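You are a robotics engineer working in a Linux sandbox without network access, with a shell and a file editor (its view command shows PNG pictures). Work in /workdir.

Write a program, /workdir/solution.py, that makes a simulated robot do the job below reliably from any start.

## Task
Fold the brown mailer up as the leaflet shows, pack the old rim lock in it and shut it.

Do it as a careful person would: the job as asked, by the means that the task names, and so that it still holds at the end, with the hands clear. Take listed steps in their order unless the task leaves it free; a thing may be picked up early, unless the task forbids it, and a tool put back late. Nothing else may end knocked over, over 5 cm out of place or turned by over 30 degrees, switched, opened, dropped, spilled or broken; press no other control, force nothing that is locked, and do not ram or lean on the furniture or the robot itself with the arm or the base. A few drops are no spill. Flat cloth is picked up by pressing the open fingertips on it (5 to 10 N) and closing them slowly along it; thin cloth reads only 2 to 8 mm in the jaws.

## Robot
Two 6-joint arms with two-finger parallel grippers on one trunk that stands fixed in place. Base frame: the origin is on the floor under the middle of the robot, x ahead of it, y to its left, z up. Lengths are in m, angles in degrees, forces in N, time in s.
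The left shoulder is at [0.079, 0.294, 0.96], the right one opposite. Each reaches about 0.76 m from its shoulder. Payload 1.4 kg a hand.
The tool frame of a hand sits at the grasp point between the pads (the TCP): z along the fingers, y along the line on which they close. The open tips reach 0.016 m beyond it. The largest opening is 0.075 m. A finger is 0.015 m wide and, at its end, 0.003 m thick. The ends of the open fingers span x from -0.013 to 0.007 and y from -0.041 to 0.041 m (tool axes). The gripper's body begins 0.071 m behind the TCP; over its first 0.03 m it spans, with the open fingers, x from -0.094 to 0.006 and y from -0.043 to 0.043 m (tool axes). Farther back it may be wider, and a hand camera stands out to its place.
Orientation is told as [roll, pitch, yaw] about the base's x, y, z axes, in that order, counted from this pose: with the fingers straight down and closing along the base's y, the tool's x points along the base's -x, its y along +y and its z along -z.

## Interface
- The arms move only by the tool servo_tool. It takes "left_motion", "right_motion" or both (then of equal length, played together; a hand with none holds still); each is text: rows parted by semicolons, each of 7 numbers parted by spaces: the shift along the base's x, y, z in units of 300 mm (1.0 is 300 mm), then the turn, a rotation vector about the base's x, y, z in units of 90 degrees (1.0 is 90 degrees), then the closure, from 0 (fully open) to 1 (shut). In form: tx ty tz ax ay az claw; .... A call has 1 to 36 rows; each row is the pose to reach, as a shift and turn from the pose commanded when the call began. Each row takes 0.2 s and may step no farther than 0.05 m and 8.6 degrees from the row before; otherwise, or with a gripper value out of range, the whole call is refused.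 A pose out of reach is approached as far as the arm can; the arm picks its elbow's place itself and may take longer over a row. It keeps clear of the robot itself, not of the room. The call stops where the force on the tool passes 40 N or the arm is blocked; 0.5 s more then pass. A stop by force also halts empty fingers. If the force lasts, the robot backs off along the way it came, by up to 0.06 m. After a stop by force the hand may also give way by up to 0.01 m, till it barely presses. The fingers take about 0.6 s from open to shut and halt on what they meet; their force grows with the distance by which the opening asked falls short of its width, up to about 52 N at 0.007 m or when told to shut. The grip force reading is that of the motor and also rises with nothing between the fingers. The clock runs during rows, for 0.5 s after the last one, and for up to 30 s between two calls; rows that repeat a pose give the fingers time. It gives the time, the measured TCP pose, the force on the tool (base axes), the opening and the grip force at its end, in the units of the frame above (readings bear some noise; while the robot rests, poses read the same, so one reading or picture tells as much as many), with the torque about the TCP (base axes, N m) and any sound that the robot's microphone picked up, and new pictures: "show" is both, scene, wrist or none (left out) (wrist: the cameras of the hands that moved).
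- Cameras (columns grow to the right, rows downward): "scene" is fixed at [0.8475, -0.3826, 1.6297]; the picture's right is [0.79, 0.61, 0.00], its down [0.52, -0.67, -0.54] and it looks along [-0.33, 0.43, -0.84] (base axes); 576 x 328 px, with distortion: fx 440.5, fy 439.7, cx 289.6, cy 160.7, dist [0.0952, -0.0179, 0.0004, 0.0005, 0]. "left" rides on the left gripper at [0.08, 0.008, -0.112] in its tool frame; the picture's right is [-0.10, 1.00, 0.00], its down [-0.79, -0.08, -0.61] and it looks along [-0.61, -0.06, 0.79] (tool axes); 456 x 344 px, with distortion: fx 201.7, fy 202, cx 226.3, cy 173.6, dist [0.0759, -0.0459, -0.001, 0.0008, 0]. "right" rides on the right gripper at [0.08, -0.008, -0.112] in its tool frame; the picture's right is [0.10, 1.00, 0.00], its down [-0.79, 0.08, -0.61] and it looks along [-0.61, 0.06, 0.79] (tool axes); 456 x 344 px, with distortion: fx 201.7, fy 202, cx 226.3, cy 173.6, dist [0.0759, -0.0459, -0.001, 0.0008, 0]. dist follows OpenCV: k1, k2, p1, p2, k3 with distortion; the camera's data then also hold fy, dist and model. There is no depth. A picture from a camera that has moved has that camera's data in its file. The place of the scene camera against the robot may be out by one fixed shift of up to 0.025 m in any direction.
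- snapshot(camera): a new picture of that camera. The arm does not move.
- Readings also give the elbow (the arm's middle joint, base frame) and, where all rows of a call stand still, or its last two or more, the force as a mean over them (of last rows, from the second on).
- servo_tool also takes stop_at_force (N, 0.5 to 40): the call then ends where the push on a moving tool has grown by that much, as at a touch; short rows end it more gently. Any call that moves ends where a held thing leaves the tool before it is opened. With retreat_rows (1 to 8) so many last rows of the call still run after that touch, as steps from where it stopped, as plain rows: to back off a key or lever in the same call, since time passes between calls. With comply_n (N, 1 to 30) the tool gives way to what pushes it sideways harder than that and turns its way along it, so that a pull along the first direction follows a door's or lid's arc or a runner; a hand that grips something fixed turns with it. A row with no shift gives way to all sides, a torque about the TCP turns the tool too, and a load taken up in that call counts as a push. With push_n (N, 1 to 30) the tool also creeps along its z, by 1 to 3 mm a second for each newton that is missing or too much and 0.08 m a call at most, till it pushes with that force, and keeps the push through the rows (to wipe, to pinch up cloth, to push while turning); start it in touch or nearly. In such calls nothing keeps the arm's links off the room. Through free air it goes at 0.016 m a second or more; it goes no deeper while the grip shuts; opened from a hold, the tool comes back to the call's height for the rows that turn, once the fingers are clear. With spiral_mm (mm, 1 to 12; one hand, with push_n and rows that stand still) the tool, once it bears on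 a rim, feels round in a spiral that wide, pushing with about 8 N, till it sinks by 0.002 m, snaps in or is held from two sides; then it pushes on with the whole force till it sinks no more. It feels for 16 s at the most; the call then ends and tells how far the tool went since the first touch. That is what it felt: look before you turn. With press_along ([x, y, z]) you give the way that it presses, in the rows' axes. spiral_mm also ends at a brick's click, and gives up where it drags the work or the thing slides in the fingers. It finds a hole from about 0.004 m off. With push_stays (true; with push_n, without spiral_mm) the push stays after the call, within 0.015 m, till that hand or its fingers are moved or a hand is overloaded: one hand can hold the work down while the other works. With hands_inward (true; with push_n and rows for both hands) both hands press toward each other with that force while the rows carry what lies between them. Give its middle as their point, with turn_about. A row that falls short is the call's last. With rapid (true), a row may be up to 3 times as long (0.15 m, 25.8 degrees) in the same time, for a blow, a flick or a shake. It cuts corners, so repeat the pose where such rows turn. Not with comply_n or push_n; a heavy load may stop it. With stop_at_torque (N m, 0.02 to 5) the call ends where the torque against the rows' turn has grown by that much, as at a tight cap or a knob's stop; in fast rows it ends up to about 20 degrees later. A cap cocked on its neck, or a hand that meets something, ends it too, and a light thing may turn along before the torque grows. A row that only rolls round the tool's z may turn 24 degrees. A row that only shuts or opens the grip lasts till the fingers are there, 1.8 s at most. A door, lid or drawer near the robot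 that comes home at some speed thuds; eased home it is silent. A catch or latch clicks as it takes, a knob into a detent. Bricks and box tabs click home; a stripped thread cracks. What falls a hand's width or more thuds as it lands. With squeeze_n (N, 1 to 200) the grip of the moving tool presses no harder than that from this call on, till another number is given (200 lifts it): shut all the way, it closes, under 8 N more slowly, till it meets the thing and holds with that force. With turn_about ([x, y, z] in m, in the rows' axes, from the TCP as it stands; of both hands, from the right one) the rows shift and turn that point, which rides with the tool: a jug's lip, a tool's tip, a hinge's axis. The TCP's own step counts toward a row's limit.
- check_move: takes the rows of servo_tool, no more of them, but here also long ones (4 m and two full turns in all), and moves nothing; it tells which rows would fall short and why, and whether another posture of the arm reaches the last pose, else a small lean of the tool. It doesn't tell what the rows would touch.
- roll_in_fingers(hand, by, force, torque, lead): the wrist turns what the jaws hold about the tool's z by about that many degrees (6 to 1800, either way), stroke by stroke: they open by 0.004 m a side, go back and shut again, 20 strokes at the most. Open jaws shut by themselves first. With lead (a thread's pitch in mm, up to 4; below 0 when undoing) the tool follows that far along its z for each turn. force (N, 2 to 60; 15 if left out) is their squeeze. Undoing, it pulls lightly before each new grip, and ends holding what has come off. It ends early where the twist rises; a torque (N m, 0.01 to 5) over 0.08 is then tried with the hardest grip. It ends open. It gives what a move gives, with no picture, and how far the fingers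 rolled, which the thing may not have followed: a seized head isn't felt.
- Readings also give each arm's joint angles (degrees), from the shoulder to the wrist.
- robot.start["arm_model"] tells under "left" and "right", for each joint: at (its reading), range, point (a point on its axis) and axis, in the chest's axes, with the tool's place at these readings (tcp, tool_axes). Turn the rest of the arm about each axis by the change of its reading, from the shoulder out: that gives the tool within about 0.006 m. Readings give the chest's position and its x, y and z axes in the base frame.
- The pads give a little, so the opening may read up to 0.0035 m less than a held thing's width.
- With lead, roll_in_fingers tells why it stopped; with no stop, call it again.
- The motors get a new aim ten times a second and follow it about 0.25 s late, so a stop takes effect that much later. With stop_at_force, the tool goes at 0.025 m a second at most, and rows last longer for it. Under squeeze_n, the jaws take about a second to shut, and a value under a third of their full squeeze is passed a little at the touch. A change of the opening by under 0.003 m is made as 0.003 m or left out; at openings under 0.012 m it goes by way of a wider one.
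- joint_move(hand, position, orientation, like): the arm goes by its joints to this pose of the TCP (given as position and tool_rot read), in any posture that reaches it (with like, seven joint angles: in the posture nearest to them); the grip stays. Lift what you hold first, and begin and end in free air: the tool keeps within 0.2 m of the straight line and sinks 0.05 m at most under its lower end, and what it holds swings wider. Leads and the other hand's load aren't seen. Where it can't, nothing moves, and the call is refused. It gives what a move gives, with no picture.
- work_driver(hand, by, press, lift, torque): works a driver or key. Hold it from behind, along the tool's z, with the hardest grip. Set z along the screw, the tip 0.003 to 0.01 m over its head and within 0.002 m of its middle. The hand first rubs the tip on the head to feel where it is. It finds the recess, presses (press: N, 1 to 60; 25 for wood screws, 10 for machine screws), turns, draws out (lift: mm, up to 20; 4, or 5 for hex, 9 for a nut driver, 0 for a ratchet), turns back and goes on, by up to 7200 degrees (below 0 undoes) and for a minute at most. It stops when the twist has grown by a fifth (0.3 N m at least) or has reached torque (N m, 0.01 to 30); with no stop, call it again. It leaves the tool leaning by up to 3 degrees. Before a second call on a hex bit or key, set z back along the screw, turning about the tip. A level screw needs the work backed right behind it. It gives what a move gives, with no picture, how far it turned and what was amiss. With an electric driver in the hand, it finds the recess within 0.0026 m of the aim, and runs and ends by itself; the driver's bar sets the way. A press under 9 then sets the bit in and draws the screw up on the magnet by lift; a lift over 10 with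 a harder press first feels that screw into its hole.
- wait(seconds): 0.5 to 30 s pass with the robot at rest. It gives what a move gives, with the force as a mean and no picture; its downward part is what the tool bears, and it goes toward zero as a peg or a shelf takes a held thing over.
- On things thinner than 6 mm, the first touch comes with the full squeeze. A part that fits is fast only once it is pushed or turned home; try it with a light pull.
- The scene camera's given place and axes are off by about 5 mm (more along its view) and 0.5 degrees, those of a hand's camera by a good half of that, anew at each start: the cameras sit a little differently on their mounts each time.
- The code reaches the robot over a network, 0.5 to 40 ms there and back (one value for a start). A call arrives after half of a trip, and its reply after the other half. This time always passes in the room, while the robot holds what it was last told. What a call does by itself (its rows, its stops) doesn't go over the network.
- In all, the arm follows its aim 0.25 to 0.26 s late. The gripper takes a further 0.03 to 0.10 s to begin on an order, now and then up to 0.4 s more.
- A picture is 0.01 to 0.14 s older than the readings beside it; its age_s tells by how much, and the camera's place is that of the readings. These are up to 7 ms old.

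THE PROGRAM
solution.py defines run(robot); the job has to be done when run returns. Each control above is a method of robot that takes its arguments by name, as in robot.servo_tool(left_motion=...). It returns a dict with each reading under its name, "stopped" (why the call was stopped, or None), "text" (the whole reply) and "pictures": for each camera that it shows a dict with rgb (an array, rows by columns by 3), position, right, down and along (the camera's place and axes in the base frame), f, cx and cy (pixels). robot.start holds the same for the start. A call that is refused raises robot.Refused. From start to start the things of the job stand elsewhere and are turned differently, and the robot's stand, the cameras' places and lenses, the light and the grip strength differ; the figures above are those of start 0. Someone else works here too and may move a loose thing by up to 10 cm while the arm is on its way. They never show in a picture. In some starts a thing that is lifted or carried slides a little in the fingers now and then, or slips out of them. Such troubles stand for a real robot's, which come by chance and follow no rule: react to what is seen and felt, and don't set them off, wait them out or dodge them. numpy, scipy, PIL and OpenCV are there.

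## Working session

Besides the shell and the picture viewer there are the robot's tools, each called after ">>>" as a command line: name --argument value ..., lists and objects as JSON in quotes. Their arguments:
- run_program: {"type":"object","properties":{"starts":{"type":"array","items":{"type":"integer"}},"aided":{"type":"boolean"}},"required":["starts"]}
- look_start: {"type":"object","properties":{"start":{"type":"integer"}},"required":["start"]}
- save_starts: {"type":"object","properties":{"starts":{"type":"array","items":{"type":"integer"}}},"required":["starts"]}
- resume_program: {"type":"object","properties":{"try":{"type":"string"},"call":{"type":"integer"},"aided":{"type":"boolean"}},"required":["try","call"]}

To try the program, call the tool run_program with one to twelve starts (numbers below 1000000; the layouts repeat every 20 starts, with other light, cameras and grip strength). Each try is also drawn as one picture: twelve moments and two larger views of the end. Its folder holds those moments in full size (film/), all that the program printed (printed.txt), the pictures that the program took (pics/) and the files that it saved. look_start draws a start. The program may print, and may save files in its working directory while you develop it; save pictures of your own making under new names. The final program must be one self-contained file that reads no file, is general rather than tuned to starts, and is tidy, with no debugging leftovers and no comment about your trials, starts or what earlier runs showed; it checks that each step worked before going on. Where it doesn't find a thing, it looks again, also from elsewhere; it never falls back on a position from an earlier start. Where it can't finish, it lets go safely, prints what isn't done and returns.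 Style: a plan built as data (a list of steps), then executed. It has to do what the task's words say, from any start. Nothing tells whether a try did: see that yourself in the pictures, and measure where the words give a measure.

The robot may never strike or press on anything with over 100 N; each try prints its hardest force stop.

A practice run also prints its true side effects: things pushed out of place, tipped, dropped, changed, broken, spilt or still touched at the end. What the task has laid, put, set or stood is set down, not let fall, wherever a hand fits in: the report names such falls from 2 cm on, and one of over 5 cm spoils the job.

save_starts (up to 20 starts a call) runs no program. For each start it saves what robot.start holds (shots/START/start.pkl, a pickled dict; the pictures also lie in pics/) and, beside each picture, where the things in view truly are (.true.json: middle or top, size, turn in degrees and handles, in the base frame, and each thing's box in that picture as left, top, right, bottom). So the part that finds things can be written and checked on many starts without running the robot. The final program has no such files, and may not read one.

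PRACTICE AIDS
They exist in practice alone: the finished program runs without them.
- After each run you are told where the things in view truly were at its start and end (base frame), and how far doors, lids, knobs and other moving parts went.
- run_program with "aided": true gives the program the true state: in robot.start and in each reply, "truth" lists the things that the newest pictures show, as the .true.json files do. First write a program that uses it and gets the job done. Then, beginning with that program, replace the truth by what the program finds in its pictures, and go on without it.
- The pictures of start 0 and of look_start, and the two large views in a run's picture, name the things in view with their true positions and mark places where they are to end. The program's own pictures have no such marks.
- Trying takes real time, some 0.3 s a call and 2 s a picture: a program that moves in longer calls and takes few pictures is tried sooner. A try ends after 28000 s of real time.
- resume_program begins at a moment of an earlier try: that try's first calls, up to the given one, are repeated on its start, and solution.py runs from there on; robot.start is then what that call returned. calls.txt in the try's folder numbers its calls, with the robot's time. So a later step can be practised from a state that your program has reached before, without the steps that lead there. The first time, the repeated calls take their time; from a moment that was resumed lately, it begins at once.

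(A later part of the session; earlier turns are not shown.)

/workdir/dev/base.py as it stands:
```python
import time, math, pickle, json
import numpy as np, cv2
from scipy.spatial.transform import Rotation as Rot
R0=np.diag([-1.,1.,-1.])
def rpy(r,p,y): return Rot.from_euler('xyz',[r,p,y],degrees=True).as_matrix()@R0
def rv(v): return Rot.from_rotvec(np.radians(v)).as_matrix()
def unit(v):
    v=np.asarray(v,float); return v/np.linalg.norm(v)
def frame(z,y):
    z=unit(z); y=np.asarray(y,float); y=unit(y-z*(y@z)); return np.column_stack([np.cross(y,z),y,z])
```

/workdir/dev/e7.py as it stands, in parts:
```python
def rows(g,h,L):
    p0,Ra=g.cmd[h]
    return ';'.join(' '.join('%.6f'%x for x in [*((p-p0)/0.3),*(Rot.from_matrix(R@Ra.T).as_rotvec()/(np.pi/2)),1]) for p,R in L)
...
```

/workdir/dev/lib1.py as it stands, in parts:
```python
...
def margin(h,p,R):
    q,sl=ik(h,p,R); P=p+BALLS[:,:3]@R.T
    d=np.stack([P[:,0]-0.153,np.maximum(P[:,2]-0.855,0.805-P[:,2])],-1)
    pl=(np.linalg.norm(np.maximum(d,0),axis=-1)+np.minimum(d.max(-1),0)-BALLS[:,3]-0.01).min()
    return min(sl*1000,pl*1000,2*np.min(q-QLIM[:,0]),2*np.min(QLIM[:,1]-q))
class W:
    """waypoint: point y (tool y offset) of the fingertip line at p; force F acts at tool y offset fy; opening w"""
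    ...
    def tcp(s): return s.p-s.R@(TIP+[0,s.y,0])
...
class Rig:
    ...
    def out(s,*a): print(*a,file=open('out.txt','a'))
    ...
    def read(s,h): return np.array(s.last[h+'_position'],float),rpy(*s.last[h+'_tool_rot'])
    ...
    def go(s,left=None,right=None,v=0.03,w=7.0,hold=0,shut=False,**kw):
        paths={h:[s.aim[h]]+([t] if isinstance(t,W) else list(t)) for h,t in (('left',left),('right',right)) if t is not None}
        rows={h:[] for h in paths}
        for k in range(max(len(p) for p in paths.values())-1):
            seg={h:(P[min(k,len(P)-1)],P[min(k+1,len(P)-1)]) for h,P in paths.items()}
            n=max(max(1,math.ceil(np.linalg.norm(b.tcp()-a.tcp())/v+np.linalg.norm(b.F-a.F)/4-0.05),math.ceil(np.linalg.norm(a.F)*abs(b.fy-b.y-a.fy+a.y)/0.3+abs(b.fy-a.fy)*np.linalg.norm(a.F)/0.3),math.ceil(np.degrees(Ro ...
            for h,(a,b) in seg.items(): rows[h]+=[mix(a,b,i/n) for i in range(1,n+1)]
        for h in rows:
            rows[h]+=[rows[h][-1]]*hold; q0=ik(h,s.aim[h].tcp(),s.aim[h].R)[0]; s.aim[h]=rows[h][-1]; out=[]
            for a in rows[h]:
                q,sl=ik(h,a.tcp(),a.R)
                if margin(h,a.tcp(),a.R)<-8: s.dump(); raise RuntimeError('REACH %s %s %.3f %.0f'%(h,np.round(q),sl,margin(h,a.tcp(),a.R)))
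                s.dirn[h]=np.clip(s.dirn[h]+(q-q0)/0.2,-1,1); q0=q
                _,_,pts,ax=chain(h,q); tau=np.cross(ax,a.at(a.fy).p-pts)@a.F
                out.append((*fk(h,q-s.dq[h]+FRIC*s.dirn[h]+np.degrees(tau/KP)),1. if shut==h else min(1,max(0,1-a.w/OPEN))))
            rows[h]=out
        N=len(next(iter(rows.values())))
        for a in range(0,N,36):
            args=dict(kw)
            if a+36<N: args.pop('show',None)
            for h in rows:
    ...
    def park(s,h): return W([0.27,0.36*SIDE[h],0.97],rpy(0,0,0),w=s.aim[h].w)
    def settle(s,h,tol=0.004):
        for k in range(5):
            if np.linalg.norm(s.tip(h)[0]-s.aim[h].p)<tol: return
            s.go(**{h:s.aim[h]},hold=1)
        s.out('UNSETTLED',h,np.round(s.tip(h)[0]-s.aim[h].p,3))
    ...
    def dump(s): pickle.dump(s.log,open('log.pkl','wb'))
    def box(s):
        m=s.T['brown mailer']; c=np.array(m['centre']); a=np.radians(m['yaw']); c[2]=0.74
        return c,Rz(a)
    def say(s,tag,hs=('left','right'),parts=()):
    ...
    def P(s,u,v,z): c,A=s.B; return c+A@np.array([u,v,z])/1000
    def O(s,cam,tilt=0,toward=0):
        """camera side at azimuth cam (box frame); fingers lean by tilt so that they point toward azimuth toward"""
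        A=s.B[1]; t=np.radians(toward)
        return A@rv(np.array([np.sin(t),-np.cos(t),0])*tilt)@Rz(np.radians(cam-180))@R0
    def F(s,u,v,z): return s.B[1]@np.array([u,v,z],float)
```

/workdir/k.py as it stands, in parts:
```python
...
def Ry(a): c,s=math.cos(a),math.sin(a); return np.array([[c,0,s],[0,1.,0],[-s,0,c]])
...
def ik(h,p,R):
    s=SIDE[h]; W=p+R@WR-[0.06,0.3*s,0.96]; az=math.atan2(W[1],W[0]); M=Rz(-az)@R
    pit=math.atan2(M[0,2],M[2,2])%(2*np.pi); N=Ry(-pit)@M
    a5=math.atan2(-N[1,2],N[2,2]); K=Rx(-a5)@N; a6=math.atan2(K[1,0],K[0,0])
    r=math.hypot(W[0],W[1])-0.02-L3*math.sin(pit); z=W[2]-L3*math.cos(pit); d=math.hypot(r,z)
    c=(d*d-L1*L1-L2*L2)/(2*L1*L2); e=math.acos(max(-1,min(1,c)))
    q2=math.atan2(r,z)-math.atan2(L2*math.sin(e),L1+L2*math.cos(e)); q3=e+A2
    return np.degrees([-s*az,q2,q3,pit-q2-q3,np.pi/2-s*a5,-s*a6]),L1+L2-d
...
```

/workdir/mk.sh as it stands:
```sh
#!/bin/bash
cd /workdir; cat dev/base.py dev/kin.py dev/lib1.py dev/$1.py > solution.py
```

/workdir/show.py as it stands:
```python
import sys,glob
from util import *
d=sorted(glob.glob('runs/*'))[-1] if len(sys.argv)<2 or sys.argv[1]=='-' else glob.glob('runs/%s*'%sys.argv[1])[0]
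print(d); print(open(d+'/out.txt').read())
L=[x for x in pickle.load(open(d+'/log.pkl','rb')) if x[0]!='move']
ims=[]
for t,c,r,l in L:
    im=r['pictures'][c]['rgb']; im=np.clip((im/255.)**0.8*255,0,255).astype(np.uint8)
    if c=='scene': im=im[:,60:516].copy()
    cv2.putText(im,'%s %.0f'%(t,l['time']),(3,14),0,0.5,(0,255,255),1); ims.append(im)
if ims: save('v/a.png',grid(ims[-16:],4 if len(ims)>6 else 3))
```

>>> run_program --starts '[3]' --aided true

```text
start 3: the program crashed; ended at 34 s after 17 calls; force stops 0; side effects: none; picture: runs/023_start3/film.png
truly, at the start (base frame, m): brown mailer middle [0.392, -0.008, 0.741], turned -16.0 degrees; old rim lock middle [0.588, -0.172, 0.75], turned 35.0 degrees; brown mailer inside top [0.393, -0.004, 0.743], turned -16.0 degrees; brown mailer front wall middle [0.373, -0.078, 0.741], turned to 0.0 degrees (shut 90.0, open 0.0); brown mailer left back ear middle [0.31, 0.09, 0.741], turned to 0.0 degrees (shut 90.0, open 0.0); brown mailer left inner wall middle [0.232, 0.037, 0.741], turned to 0.0 degrees (shut 90.0, open 0.0); brown mailer left wall top middle [0.258, 0.03, 0.741], turned to -0.0 degrees (shut 90.0, open 0.0); brown mailer left outer wall middle [0.284, 0.023, 0.741], turned to -0.0 degrees (shut 90.0, open 0.0); brown mailer left front ear middle [0.271, -0.048, 0.741], turned to -0.0 degrees (shut 90.0, open 0.0); brown mailer right front ear middle [0.475, -0.106, 0.741], turned to -0.0 degrees (shut 90.0, open 0.0); brown mailer left lid wing middle [0.341, 0.159, 0.741], turned to 0.0 degrees (shut 90.0, open 0.0); brown mailer back wall middle [0.412, 0.063, 0.741], turned to -0.0 degrees (shut 90.0, open 0.0); brown mailer lid middle [0.432, 0.132, 0.741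], turned to -0.0 degrees (shut 90.0, open 0.0); brown mailer right outer wall middle [0.501, -0.038, 0.741], turned to -0.0 degrees (shut 90.0, open 0.0); brown mailer right wall top middle [0.527, -0.045, 0.741], turned to 0.0 degrees (shut 90.0, open 0.0); brown mailer tuck flap middle [0.45, 0.198, 0.741], turned to -0.0 degrees (shut 90.0, open 0.0)
truly, at the end (base frame, m): brown mailer middle [0.391, -0.009, 0.742], turned -16.0 degrees; old rim lock middle [0.588, -0.172, 0.75], turned 35.0 degrees; brown mailer inside top [0.392, -0.005, 0.743], turned -16.0 degrees; brown mailer front wall middle [0.371, -0.079, 0.742], turned to 0.1 degrees (shut 90.0, open 0.0); brown mailer left front ear middle [0.269, -0.049, 0.742], turned to 0.0 degrees (shut 90.0, open 0.0); brown mailer left outer wall middle [0.283, 0.022, 0.742], turned to 0.1 degrees (shut 90.0, open 0.0); brown mailer left wall top middle [0.256, 0.03, 0.742], turned to 0.0 degrees (shut 90.0, open 0.0); brown mailer right front ear middle [0.473, -0.107, 0.742], turned to 0.0 degrees (shut 90.0, open 0.0); brown mailer back wall middle [0.411, 0.062, 0.742], turned to -0.0 degrees (shut 90.0, open 0.0); brown mailer right outer wall middle [0.499, -0.039, 0.742], turned to 0.0 degrees (shut 90.0, open 0.0); brown mailer left inner wall middle [0.231, 0.037, 0.742], turned to -0.0 degrees (shut 90.0, open 0.0); brown mailer left back ear middle [0.308, 0.09, 0.742], turned to 0.1 degrees (shut 90.0, open 0.0); brown mailer right wall top middle [0.525, -0.047, 0.742], turned to -0.0 degrees (shut 90.0, open 0.0); brown mailer right back ear middle [0.513, 0.032, 0.742], turned to 0.0 degrees (shut 90.0, open 0.0); brown mailer right inner wall middle [0.551, -0.054, 0.742], turned to -0.0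 degrees (shut 90.0, open 0.0); brown mailer lid middle [0.431, 0.131, 0.742], turned to -0.0 degrees (shut 90.0, open 0.0)
truly, parts that move: brown mailer front wall turns from 90 (shut) to 0 (open) degrees: 0 at the start, 0 to 0.1 on the way, 0.1 at the end; brown mailer left back ear turns from 90 (shut) to 0 (open) degrees: 0 at the start, 0 to 0.1 on the way, 0.1 at the end; brown mailer left inner wall turns from 90 (shut) to 0 (open) degrees: 0 at the start, 0 to 0 on the way, -0 at the end; brown mailer left wall top turns from 90 (shut) to 0 (open) degrees: -0 at the start, -0 to -0 on the way, 0 at the end; brown mailer left outer wall turns from 90 (shut) to 0 (open) degrees: -0 at the start, -0 to 0.1 on the way, 0.1 at the end; brown mailer left front ear turns from 90 (shut) to 0 (open) degrees: -0 at the start, -0 to -0 on the way, 0 at the end; brown mailer right front ear turns from 90 (shut) to 0 (open) degrees: -0 at the start, -0 to -0 on the way, 0 at the end; brown mailer left lid wing turns from 90 (shut) to 0 (open) degrees: 0 at the start, 0 to 0 on the way, 0 at the end
Traceback (most recent call last):
  File "solution.py", line 154, in run
    if bite(g,*a): break
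       ~~~~^^^^^^
  File "solution.py", line 141, in bite
    go([at(a0,75,71,70),at(a0,75,71,12)],squeeze_n=200); g.settle(h)
    ~~^^^^^^^^^^^^^^^^^^^^^^^^^^^^^^^^^^^^^^^^^^^^^^^^^
  File "solution.py", line 140, in <lambda>
    go=lambda x,**k: g.go(**{h:x},**k)
                     ~~~~^^^^^^^^^^^^^
  File "solution.py", line 96, in go
    s.last=s.r.servo_tool(**args); s.ncall+=1; s.note(s.last)
           ~~~~~~~~~~~~~~^^^^^^^^
Refused: row 1 steps farther than a row can; nothing moved
```

```bash
cd /workdir; python3 show.py | cut -c1-300
```

```text
runs/023_start3
press front wall t=6 box(0 0 1) -16/0 |l (-27 -27 2) e(1 -1 -1) r(-1 1 -1) F(0 0 -20) w74/0 
bite t=8 box(1 -2 1) -16/0 |l (-26 -33 1) e(2 -5 -2) r(-2 -0 -0) F(0 1 -19) w61/11 
roll t=11 box(1 -3 1) -16/0 |l (-26 -20 -8) e(2 8 -11) r(2 -2 -0) F(-1 1 -16) w28/0 
off t=13 box(0 0 2) -16/0 |l (-28 -26 62) e(0 2 2) r(0 0 0) F(0 -1 -2) w75/0 
press front wall t=17 box(0 0 2) -16/0 |l (-28 -28 2) e(-0 -2 -1) r(-1 0 -0) F(0 0 -20) w74/0 
bite t=18 box(-0 -3 1) -16/0 |l (-28 -35 1) e(-0 -7 -2) r(-2 0 0) F(0 1 -20) w62/9 
roll t=22 box(-1 -5 1) -15/0 |l (-28 -13 -13) e(0 15 -16) r(3 -1 -0) F(-1 -0 -15) w3/0 
off t=24 box(-1 -1 2) -16/0 |l (-29 -29 59) e(-1 -1 -1) r(-0 0 0) F(0 0 1) w73/0 
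press front wall t=28 box(0 0 2) -16/0 |l (-30 -26 2) e(-2 -0 -1) r(-1 1 0) F(0 0 -18) w73/0 
bite t=30 box(-1 -1 1) -16/0 |l (-29 -33 1) e(-1 -5 -2) r(-2 1 0) F(0 1 -19) w59/9 
roll t=32 box(-0 -2 1) -16/0 |l (-29 -25 -4) e(-1 3 -7) r(1 -1 -0) F(-0 1 -17) w42/0 
off t=34 box(0 0 2) -16/0 |l (-29 -27 61) e(-1 1 1) r(-0 0 0) F(-0 0 0) w75/0 
REACH left [ 54.  16. 124.  36.  92. 128.] 0.223 -21
```

```bash
cd /workdir; python3 - <<'E'
s=open('dev/lib1.py').read()
s=s.replace("rows[h]+=[rows[h][-1]]*hold; q0=ik(h,s.aim[h].tcp(),s.aim[h].R)[0]; s.aim[h]=rows[h][-1]; out=[]","""for a in rows[h]:
                if margin(h,a.tcp(),a.R)<-8: s.dump(); raise RuntimeError('REACH %s %s %.3f %.0f'%(h,np.round(ik(h,a.tcp(),a.R)[0]),ik(h,a.tcp(),a.R)[1],margin(h,a.tcp(),a.R)))
        for h in rows:
            rows[h]+=[rows[h][-1]]*hold; q0=ik(h,s.aim[h].tcp(),s.aim[h].R)[0]; s.aim[h]=rows[h][-1]; out=[]""")
s=s.replace("""                if margin(h,a.tcp(),a.R)<-8: s.dump(); raise RuntimeError('REACH %s %s %.3f %.0f'%(h,np.round(q),sl,margin(h,a.tcp(),a.R)))\n""","")
open('dev/lib1.py','w').write(s)
E
cat > dev/e9.py <<'E'
def bite(g,h,e,phi,L,cam,part,S=16,f=22,a0=-4,k0=0.4,tw=0,S0=None):
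        g.B=g.box(); P,O,F=g.P,g.O,g.F; n=np.array([np.cos(np.radians(phi)),np.sin(np.radians(phi))])
        R=lambda a:O(cam,a,phi)@Ry(np.radians(tw)); sg=-np.sign(R(0)[:,1]@F(*n,0)); dz=6*abs(np.sin(np.radians(tw)))
        def at(a,w,d,z=3,f=0,k=1): return W(P(*(np.array(e)-n*d),z+dz),R(a),F(0,0,-f),w/1000,sg*w/2000,sg*w/2000*k)
        go=lambda x,**k: g.go(**{h:x},**k)
        go([at(a0,75,71,30),at(a0,75,71,12)],squeeze_n=200); g.settle(h)
        go([at(a0,75,71),at(a0,75,71,f=f,k=k0)],v=0.008)
        go(at(a0,69,69,f=f,k=k0),shut=h,squeeze_n=S0 or S,hold=3); g.say('S%d k%.1f tw%d a%d'%(S,k0,tw,a0),[h])
        go(at(-2,69,69,f=f,k=0.9),shut=h,squeeze_n=S); o=[g.T[part]['now']]
        go(at(3,67,69,f=f,k=1.3),shut=h,w=3); t0=g.last['time']
        for i in range(9):
            o.append(g.T[part]['now'])
            if g.last[h+'_width']<0.04: break
            go(g.aim[h],shut=h)
        g.say(str(o)+' %.1f'%(g.last['time']-t0),[h])
        go([at(-2,75,69,f=5),at(-2,75,69,z=30)],squeeze_n=200)
def run(robot):
    g=Rig(robot); a=('left',(-28,-97),-90,47.5,180,'front wall')
    try:
        g.go(right=g.park('right'))
        for k in (dict(),dict(k0=-0.3,S0=5,a0=-5),dict(k0=-0.3,S0=5,tw=20),dict(k0=-0.3,S0=5,tw=-20),dict(k0=-0.3,S0=5,a0=-5,S=10),dict(k0=-0.3,S0=5,a0=-5,S=22,f=26)):
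            try: bite(g,*a,**k)
            except RuntimeError as e: g.out(e)
    finally: g.dump()
E
./mk.sh e9
```

```text
(no output)
```

>>> run_program --starts '[3]' --aided true

```text
start 3: the program ran to its end; ended at 87 s after 76 calls; force stops 0; side effects: none; picture: runs/024_start3/film.png
truly, at the start (base frame, m): brown mailer middle [0.392, -0.008, 0.741], turned -16.0 degrees; old rim lock middle [0.588, -0.172, 0.75], turned 35.0 degrees; brown mailer inside top [0.393, -0.004, 0.743], turned -16.0 degrees; brown mailer front wall middle [0.373, -0.078, 0.741], turned to 0.0 degrees (shut 90.0, open 0.0); brown mailer left back ear middle [0.31, 0.09, 0.741], turned to 0.0 degrees (shut 90.0, open 0.0); brown mailer left inner wall middle [0.232, 0.037, 0.741], turned to 0.0 degrees (shut 90.0, open 0.0); brown mailer left wall top middle [0.258, 0.03, 0.741], turned to -0.0 degrees (shut 90.0, open 0.0); brown mailer left outer wall middle [0.284, 0.023, 0.741], turned to -0.0 degrees (shut 90.0, open 0.0); brown mailer left front ear middle [0.271, -0.048, 0.741], turned to -0.0 degrees (shut 90.0, open 0.0); brown mailer right front ear middle [0.475, -0.106, 0.741], turned to -0.0 degrees (shut 90.0, open 0.0); brown mailer left lid wing middle [0.341, 0.159, 0.741], turned to 0.0 degrees (shut 90.0, open 0.0); brown mailer back wall middle [0.412, 0.063, 0.741], turned to -0.0 degrees (shut 90.0, open 0.0); brown mailer lid middle [0.432, 0.132, 0.741], turned to -0.0 degrees (shut 90.0, open 0.0); brown mailer right outer wall middle [0.501, -0.038, 0.741], turned to -0.0 degrees (shut 90.0, open 0.0); brown mailer right wall top middle [0.527, -0.045, 0.741], turned to 0.0 degrees (shut 90.0, open 0.0); brown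 mailer tuck flap middle [0.45, 0.198, 0.741], turned to -0.0 degrees (shut 90.0, open 0.0)
truly, at the end (base frame, m): brown mailer middle [0.393, -0.007, 0.742], turned -16.0 degrees; old rim lock middle [0.588, -0.172, 0.75], turned 35.0 degrees; brown mailer inside top [0.394, -0.003, 0.743], turned -16.0 degrees; brown mailer front wall middle [0.373, -0.077, 0.742], turned to 0.0 degrees (shut 90.0, open 0.0); brown mailer left front ear middle [0.271, -0.048, 0.742], turned to 0.0 degrees (shut 90.0, open 0.0); brown mailer left outer wall middle [0.285, 0.024, 0.742], turned to 0.0 degrees (shut 90.0, open 0.0); brown mailer left wall top middle [0.258, 0.031, 0.742], turned to -0.0 degrees (shut 90.0, open 0.0); brown mailer right front ear middle [0.475, -0.105, 0.742], turned to 0.0 degrees (shut 90.0, open 0.0); brown mailer back wall middle [0.413, 0.064, 0.742], turned to -0.0 degrees (shut 90.0, open 0.0); brown mailer left inner wall middle [0.233, 0.038, 0.742], turned to -0.0 degrees (shut 90.0, open 0.0); brown mailer right outer wall middle [0.501, -0.037, 0.742], turned to 0.0 degrees (shut 90.0, open 0.0); brown mailer left back ear middle [0.31, 0.091, 0.742], turned to 0.0 degrees (shut 90.0, open 0.0); brown mailer right wall top middle [0.528, -0.045, 0.742], turned to -0.0 degrees (shut 90.0, open 0.0); brown mailer right back ear middle [0.515, 0.034, 0.742], turned to 0.0 degrees (shut 90.0, open 0.0); brown mailer right inner wall middle [0.553, -0.052, 0.742], turned to -0.0 degrees (shut 90.0, open 0.0); brown mailer lid middle [0.432, 0.133, 0.742], turned to -0.0 degrees (shut 90.0, open 0.0)
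truly, parts that move: brown mailer front wall turns from 90 (shut) to 0 (open) degrees: 0 at the start, 0 to 9.2 on the way, 0 at the end; brown mailer left back ear turns from 90 (shut) to 0 (open) degrees: 0 at the start, 0 to 0 on the way, 0 at the end; brown mailer left inner wall turns from 90 (shut) to 0 (open) degrees: 0 at the start, 0 to 0 on the way, -0 at the end; brown mailer left wall top turns from 90 (shut) to 0 (open) degrees: -0 at the start, -0 to -0 on the way, -0 at the end; brown mailer left outer wall turns from 90 (shut) to 0 (open) degrees: -0 at the start, -0 to -0 on the way, 0 at the end; brown mailer left front ear turns from 90 (shut) to 0 (open) degrees: -0 at the start, -0 to -0 on the way, 0 at the end; brown mailer right front ear turns from 90 (shut) to 0 (open) degrees: -0 at the start, -0 to -0 on the way, 0 at the end; brown mailer left lid wing turns from 90 (shut) to 0 (open) degrees: 0 at the start, 0 to 0 on the way, 0 at the end
```

```bash
cd /workdir; python3 show.py | cut -c1-300
```

```text
runs/024_start3
S16 k0.4 tw0 a-4 t=8 box(0 -1 1) -16/0 |l (-27 -33 0) e(1 -5 -3) r(-2 -0 -0) F(0 1 -20) w62/11 
[0.8, 7.7, 7.8, 7.8, 7.8, 7.8, 7.8, 7.8, 7.8, 7.8] 6.8 t=17 box(0 -1 1) -16/0 |l (-26 -33 1) e(2 -5 -2) r(-1 -1 0) F(-0 0 -21) w61/13 fw=8
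S16 k-0.3 tw0 a-5 t=24 box(0 -1 1) -16/0 |l (-28 -37 1) e(0 -9 -2) r(-2 -0 0) F(0 1 -20) w55/4 
[2.5, 8.6, 8.7, 8.7, 8.7, 8.7, 8.7, 8.7, 8.7, 8.7] 6.7 t=33 box(0 -1 1) -16/0 |l (-27 -37 0) e(1 -9 -3) r(-2 -0 0) F(0 1 -20) w52/13 fw=9
REACH left [47. 85. 14. 94. 86. 31.] -0.022 -22
S16 k-0.3 tw-20 a-4 t=40 box(0 -1 1) -16/0 |l (-33 -33 1) e(-5 -5 -4) r(-1 1 0) F(0 1 -21) w58/3 
[3.2, 8.5, 8.5, 8.5, 8.5, 8.5, 8.5, 8.5, 8.5, 8.5] 6.7 t=50 box(0 -1 1) -16/0 |l (-30 -40 2) e(-2 -12 -3) r(-3 1 -0) F(-0 1 -19) w46/13 fw=8
S10 k-0.3 tw0 a-5 t=57 box(-0 -2 2) -16/0 |l (-28 -36 1) e(-0 -8 -2) r(-3 0 0) F(0 1 -21) w56/5 
[2.3, 8.6, 8.7, 8.7, 8.7, 8.7, 8.7, 8.7, 8.7, 8.7] 6.8 t=67 box(-0 -2 1) -16/0 |l (-28 -37 1) e(0 -9 -2) r(-2 -0 -0) F(0 1 -20) w54/8 fw=9
S22 k-0.3 tw0 a-5 t=74 box(-1 -1 2) -16/0 |l (-27 -36 -0) e(1 -8 -3) r(-2 0 0) F(0 1 -25) w54/1 
[2.6, 8.7, 9.2, 9.2, 9.2, 9.2, 9.2, 9.2, 9.2, 9.2] 7.2 t=84 box(-1 -1 1) -16/0 |l (-26 -37 -0) e(2 -9 -3) r(-3 -0 0) F(0 1 -23) w52/19 fw=9
```

```bash
cd /workdir; cat > dev/e9.py <<'E'
def bite(g,h,e,phi,L,cam,parts,S=14,f=22,a0=-5,k0=-0.3,tw=0,S0=5,top=30):
        g.B=g.box(); P,O,F=g.P,g.O,g.F; n=np.array([np.cos(np.radians(phi)),np.sin(np.radians(phi))])
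        R=lambda a:O(cam,a,phi)@Ry(np.radians(tw)); sg=-np.sign(R(0)[:,1]@F(*n,0)); dz=6*abs(np.sin(np.radians(tw)))
        def at(a,w,d,z=3,f=0,k=1): return W(P(*(np.array(e)-n*d),z+dz),R(a),F(0,0,-f),w/1000,sg*w/2000,sg*w/2000*k)
        go=lambda x,**k: g.go(**{h:x},**k); ang=lambda:round(sum(g.T[p]['now'] for p in parts))
        go([at(a0,75,72,70),at(a0,75,72,12)],squeeze_n=200); g.settle(h)
        go([at(a0,75,72),at(a0,75,72,f=f,k=k0)],v=0.008)
        go(at(a0,66,66,f=f,k=k0),shut=h,squeeze_n=S0 or S,hold=3); g.say('%s S%d k%.1f tw%d a%d'%(parts[0],S,k0,tw,a0),[h])
        w=g.last[h+'_width']*1000+3; go(at(-2,w,w,f=f,k=0.9),shut=h,squeeze_n=S); o=[ang()]
        for a in range(2,top+1,4):
            go(at(a,w,w,f=f,k=1.3),shut=h,w=3); o.append((ang(),round(g.last[h+'_width']*1000)))
            if o[-1][0]<5: break
        g.say(str(o),[h])
        go([at(a,75,w,f=5),at(0,75,w,z=70)],squeeze_n=200); g.out('  rest',ang())
def run(robot):
    g=Rig(robot)
    try:
        g.go(right=g.park('right'))
        for a in ((('left',(-28,-97),-90,47.5,180,['front wall'])),('left',(-190,25),180,47,90,['left inner wall','left wall top'],8,16),('left',(0,236),90,43,180,['tuck flap']),('left',(-116,158),180,39,90,['left lid wing'],8,16)):
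            try: bite(g,*a)
            except RuntimeError as e: g.out(e)
    finally: g.dump()
E
./mk.sh e9
```

```text
(no output)
```

>>> run_program --starts '[3]' --aided true

```text
start 3: the program ran to its end; ended at 69 s after 45 calls; force stops 0; side effects: none; picture: runs/025_start3/film.png
truly, at the start (base frame, m): brown mailer middle [0.392, -0.008, 0.741], turned -16.0 degrees; old rim lock middle [0.588, -0.172, 0.75], turned 35.0 degrees; brown mailer inside top [0.393, -0.004, 0.743], turned -16.0 degrees; brown mailer front wall middle [0.373, -0.078, 0.741], turned to 0.0 degrees (shut 90.0, open 0.0); brown mailer left back ear middle [0.31, 0.09, 0.741], turned to 0.0 degrees (shut 90.0, open 0.0); brown mailer left inner wall middle [0.232, 0.037, 0.741], turned to 0.0 degrees (shut 90.0, open 0.0); brown mailer left wall top middle [0.258, 0.03, 0.741], turned to -0.0 degrees (shut 90.0, open 0.0); brown mailer left outer wall middle [0.284, 0.023, 0.741], turned to -0.0 degrees (shut 90.0, open 0.0); brown mailer left front ear middle [0.271, -0.048, 0.741], turned to -0.0 degrees (shut 90.0, open 0.0); brown mailer right front ear middle [0.475, -0.106, 0.741], turned to -0.0 degrees (shut 90.0, open 0.0); brown mailer left lid wing middle [0.341, 0.159, 0.741], turned to 0.0 degrees (shut 90.0, open 0.0); brown mailer back wall middle [0.412, 0.063, 0.741], turned to -0.0 degrees (shut 90.0, open 0.0); brown mailer lid middle [0.432, 0.132, 0.741], turned to -0.0 degrees (shut 90.0, open 0.0); brown mailer right outer wall middle [0.501, -0.038, 0.741], turned to -0.0 degrees (shut 90.0, open 0.0); brown mailer right wall top middle [0.527, -0.045, 0.741], turned to 0.0 degrees (shut 90.0, open 0.0); brown mailer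 tuck flap middle [0.45, 0.198, 0.741], turned to -0.0 degrees (shut 90.0, open 0.0)
truly, at the end (base frame, m): brown mailer middle [0.396, -0.002, 0.742], turned -15.0 degrees; old rim lock middle [0.588, -0.172, 0.75], turned 35.0 degrees; brown mailer inside top [0.397, 0.001, 0.743], turned -15.0 degrees; brown mailer left lid wing middle [0.344, 0.164, 0.742], turned to 0.0 degrees (shut 90.0, open 0.0); brown mailer lid middle [0.434, 0.138, 0.742], turned to 0.0 degrees (shut 90.0, open 0.0); brown mailer left back ear middle [0.313, 0.095, 0.742], turned to 0.0 degrees (shut 90.0, open 0.0); brown mailer tuck flap middle [0.453, 0.203, 0.742], turned to 0.0 degrees (shut 90.0, open 0.0); brown mailer back wall middle [0.415, 0.069, 0.742], turned to -0.0 degrees (shut 90.0, open 0.0); brown mailer left outer wall middle [0.287, 0.027, 0.742], turned to 0.0 degrees (shut 90.0, open 0.0); brown mailer left wall top middle [0.261, 0.035, 0.742], turned to -0.0 degrees (shut 90.0, open 0.0); brown mailer right lid wing middle [0.525, 0.114, 0.742], turned to 0.0 degrees (shut 90.0, open 0.0); brown mailer left inner wall middle [0.235, 0.042, 0.742], turned to -0.0 degrees (shut 90.0, open 0.0); brown mailer right back ear middle [0.517, 0.039, 0.742], turned to 0.0 degrees (shut 90.0, open 0.0); brown mailer left front ear middle [0.274, -0.044, 0.743], turned to 0.0 degrees (shut 90.0, open 0.0); brown mailer front wall middle [0.376, -0.073, 0.743], turned to 4.4 degrees (shut 90.0, open 0.0); brown mailer right outer wall middle [0.504, -0.032, 0.742], turned to 0.1 degrees (shut 90.0, open 0.0)
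truly, parts that move: brown mailer front wall turns from 90 (shut) to 0 (open) degrees: 0 at the start, 0 to 20.3 on the way, 4.4 at the end; brown mailer left back ear turns from 90 (shut) to 0 (open) degrees: 0 at the start, 0 to 0 on the way, 0 at the end; brown mailer left inner wall turns from 90 (shut) to 0 (open) degrees: 0 at the start, 0 to 0 on the way, -0 at the end; brown mailer left wall top turns from 90 (shut) to 0 (open) degrees: -0 at the start, -0 to -0 on the way, -0 at the end; brown mailer left outer wall turns from 90 (shut) to 0 (open) degrees: -0 at the start, -0 to -0 on the way, 0 at the end; brown mailer left front ear turns from 90 (shut) to 0 (open) degrees: -0 at the start, -0 to -0 on the way, 0 at the end; brown mailer right front ear turns from 90 (shut) to 0 (open) degrees: -0 at the start, -0 to -0 on the way, 0 at the end; brown mailer left lid wing turns from 90 (shut) to 0 (open) degrees: 0 at the start, 0 to 0 on the way, 0 at the end
```

```bash
cd /workdir; python3 show.py | cut -c1-300
```

```text
runs/025_start3
front wall S14 k-0.3 tw0 a-5 t=8 box(0 0 2) -16/0 |l (-27 -40 1) e(1 -9 -2) r(-2 0 -0) F(0 1 -22) w53/0 
STOPPED stopped in row 2 (left hand): the held thing left the tool; the commanded pose is now the measured one
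[1, (6, 49), (10, 49), (14, 49), (18, 49), (20, 45), (4, 11)] t=18 box(1 -3 2) -16/0 |l (-30 -37 -2) e(0 0 0) r(0 0 0) F(-0 -0 -1) w11/0 fw=4
  rest 4
UNSETTLED left [0.002 0.002 0.049]
left inner wall S8 k-0.3 tw0 a-5 t=30 box(0 0 2) -15/0 |l (-121 26 61) e(3 1 58) r(-1 -2 -1) F(8 -0 -47) w56/0 fw=4
[0, (0, 11)] t=33 box(0 0 2) -15/0 |l (-138 25 61) e(-8 0 58) r(-1 1 -1) F(10 1 -43) w11/0 fw=4
  rest 0
UNSETTLED left [ 0.02  -0.007  0.079]
tuck flap S14 k-0.3 tw0 a-5 t=47 box(0 0 2) -15/0 |l (-1 168 29) e(-1 -2 26) r(6 2 -1) F(-0 1 -46) w57/0 
[0, (0, 15)] t=50 box(0 0 2) -15/0 |l (-0 187 33) e(-0 11 30) r(10 2 -1) F(0 -2 -42) w15/0 
  rest 0
UNSETTLED left [ 0.019 -0.011  0.087]
left lid wing S8 k-0.3 tw0 a-5 t=64 box(0 0 2) -15/0 |l (-57 148 59) e(-7 -10 56) r(-3 -0 -1) F(10 5 -48) w52/0 fw=4
[0, (0, 5)] t=67 box(0 0 2) -15/0 |l (-79 149 57) e(-19 -9 54) r(-3 2 -0) F(10 5 -45) w5/0 fw=4
  rest 0
```

```bash
cd /workdir; python3 -c "
from k import *
L=pickle.load(open('runs/025_start3/log.pkl','rb'))
for i,x in enumerate(L[8:20]):
    r=x[3]; print(i+9,r['time'],(r['stopped'] or '')[:30],x[2]['left'][0].round(3),r['left_position'],r['left_wrist_force'],r['left_width'])
print([x[3]['text'] for x in L if x[3]['stopped']][0][:500])
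"
```

```text
9 14.2  [ 0.332 -0.039  0.705] [0.3475, -0.0711, 0.7646] [1.7, -3.5, 18.7] 0.0486
10 15.6  [ 0.332 -0.032  0.706] [0.3473, -0.0706, 0.7657] [-1.9, -0.5, 17.9] 0.0451
11 18.1 stopped in row 2 (left hand):  [ 0.331 -0.026  0.706] [0.347, -0.0612, 0.7656] [4.6, -3.0, 0.0] 0.0112
12 20.0  [ 0.34  -0.082  0.823] [0.344, -0.0818, 0.8219] [-7.0, 9.4, -0.6] 0.075
13 23.4  [0.246 0.061 0.759] [0.2495, 0.0598, 0.8119] [-0.3, -0.1, 0.1] 0.075
14 24.3  [0.246 0.061 0.759] [0.2495, 0.0598, 0.8119] [-0.1, 0.1, -0.3] 0.075
15 25.3  [0.246 0.061 0.759] [0.2495, 0.0598, 0.8119] [0.1, 0.1, 1.7] 0.075
16 26.2  [0.246 0.061 0.759] [0.2495, 0.0598, 0.8119] [0.6, 0.6, 0.8] 0.075
17 27.2  [0.246 0.061 0.759] [0.2495, 0.0598, 0.8119] [0.5, 0.0, 0.1] 0.075
18 28.1  [0.246 0.061 0.759] [0.2494, 0.0598, 0.8119] [0.1, 1.0, 1.4] 0.075
19 28.9  [0.229 0.069 0.729] [0.2494, 0.0598, 0.8119] [-0.1, 0.1, -0.4] 0.075
20 30.2  [0.229 0.067 0.733] [0.2489, 0.0584, 0.8126] [-0.3, 1.7, -0.6] 0.0563
time: 18.1
left_position: [0.347, -0.0612, 0.7656]
left_tool_rot: [-23.7, 1.2, -14.3]
left_wrist_force: [4.6, -3.0, 0.0]
left_ft_torque: [0.06, 0.01, -0.03]
left_width: 0.0112
left_grip_force: 0.0
left_joint angles: [41.4, 54.0, 0.0, 79.6, 36.1, 68.5, 29.3]
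left_elbow: [0.2352, 0.145, 1.1151]
right_position: [0.2707, -0.3553, 0.9875]
right_tool_rot: [1.5, 0.0, -2.6]
right_wrist_force: [1.1, -0.5, 0.3]
right_ft_torque: [-0.02, -0.02, 0.02]
right_width: 0.075
right_grip_force: 0.0
right_joint angl
```

```bash
cd /workdir; python3 -c "
from k import *
L=pickle.load(open('runs/025_start3/log.pkl','rb'))
K=set(L[0][3])
for i,x in enumerate(L):
    e={k:v for k,v in x[3].items() if k not in K and 'mean' not in k}
    if e: print(i+1,e)
print(L[12][3]['text'][-700:])
L=pickle.load(open('runs/021_start3/log.pkl','rb'))
print(L[0][3]['text'][-500:])
L=pickle.load(open('runs/016_start16/log.pkl','rb'))
print(L[0][3]['text'][-500:])
" | cut -c1-400 | head -60
```

```text
2 {"left joints allow a turn about the tool's z of": [160.0, -80.0]}
3 {"left joints allow a turn about the tool's z of": [160.0, -80.0]}
4 {"left joints allow a turn about the tool's z of": [160.0, -80.0]}
5 {"left joints allow a turn about the tool's z of": [160.0, -80.0]}
6 {"left joints allow a turn about the tool's z of": [160.0, -80.0]}
7 {"left joints allow a turn about the tool's z of": [150.0, -80.0]}
8 {"left joints allow a turn about the tool's z of": [150.0, -80.0]}
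9 {"left joints allow a turn about the tool's z of": [150.0, -90.0]}
10 {"left joints allow a turn about the tool's z of": [150.0, -90.0]}
11 {"left joints allow a turn about the tool's z of": [150.0, -90.0], 'stopped in row 2 (left hand)': 'the held thing left the tool; the commanded pose is now the measured one'}
12 {"left joints allow a turn about the tool's z of": [160.0, -80.0]}
13 {'left hand out of reach, approached as far as the arm can': "row 14 (row 14: the arm would meet the robot's body; short by 0.027 m and 1.0 degrees)", "left joints allow a turn about the tool's z of": [0.0, -170.0]}
14 {"left joints allow a turn about the tool's z of": [0.0, -170.0]}
15 {"left joints allow a turn about the tool's z of": [0.0, -170.0]}
16 {"left joints allow a turn about the tool's z of": [0.0, -170.0]}
17 {"left joints allow a turn about the tool's z of": [0.0, -170.0]}
18 {"left joints allow a turn about the tool's z of": [0.0, -170.0]}
19 {'left hand out of reach, approached as far as the arm can': "row 1 (row 1: the arm would meet the robot's body; short by 0.005 m and 0.0 degrees)", "left joints allow a turn about the tool's z of": [0.0, -170.0]}
20 {"left joints allow a turn about the tool's z of": [10.0, -170.0]}
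21 {"left joints allow a turn about the tool's z of": [40.0, -170.0]}
22 {"left joints allow a turn about the tool's z of": [70.0, -170.0]}
23 {"left joints allow a turn about the tool's z of": [70.0, -170.0]}
24 {"left joints allow a turn about the tool's z of": [120.0, -120.0]}
25 {"left joints allow a turn about the tool's z of": [120.0, -120.0]}
26 {"left joints allow a turn about the tool's z of": [120.0, -120.0]}
27 {"left joints allow a turn about the tool's z of": [120.0, -120.0]}
28 {"left joints allow a turn about the tool's z of": [120.0, -120.0]}
29 {"left joints allow a turn about the tool's z of": [120.0, -120.0]}
30 {"left joints allow a turn about the tool's z of": [120.0, -120.0]}
31 {"left joints allow a turn about the tool's z of": [120.0, -120.0]}
32 {"left joints allow a turn about the tool's z of": [120.0, -110.0]}
33 {"left joints allow a turn about the tool's z of": [120.0, -110.0]}
34 {"left joints allow a turn about the tool's z of": [120.0, -120.0]}
35 {"left joints allow a turn about the tool's z of": [40.0, -200.0]}
36 {"left joints allow a turn about the tool's z of": [40.0, -200.0]}
37 {"left joints allow a turn about the tool's z of": [40.0, -200.0]}
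38 {"left joints allow a turn about the tool's z of": [40.0, -200.0]}
39 {"left joints allow a turn about the tool's z of": [40.0, -200.0]}
40 {"left joints allow a turn about the tool's z of": [40.0, -200.0]}
41 {"left joints allow a turn about the tool's z of": [40.0, -200.0]}
42 {"left joints allow a turn about the tool's z of": [40.0, -200.0]}
43 {"left joints allow a turn about the tool's z of": [40.0, -200.0]}
44 {"left joints allow a turn about the tool's z of": [40.0, -200.0]}
45 {"left joints allow a turn about the tool's z of": [40.0, -200.0]}
eft_joint angles: [59.1, 20.6, 0.0, 121.0, 32.9, 92.9, -44.6]
left_elbow: [0.118, 0.203, 1.2071]
left hand out of reach, approached as far as the arm can: row 14 (row 14: the arm would meet the robot's body; short by 0.027 m and 1.0 degrees)
right_position: [0.2707, -0.3553, 0.9876]
right_tool_rot: [1.5, 0.0, -2.6]
right_wrist_force: [0.4, -0.2, 0.2]
right_ft_torque: [0.0, -0.01, -0.01]
right_width: 0.075
right_grip_force: 0.2
right_joint angles: [-13.6, -2.2, 0.0, 105.0, 77.4, 88.5, -11.0]
right_elbow: [0.07, -0.3019, 1.2241]
left joints allow a turn about the tool's z of: [0.0, -170.0]
chest position: [-0.0001, 0.0002, 0.9601]
chest axes: [[1.0, 0.0, 0.0], [0.0, 1.0, 0.0], [0.0, 0.0, 1.0]]
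e other arm; short by 0.008 m and 1.0 degrees)
right_position: [0.3318, -0.2136, 0.9529]
```

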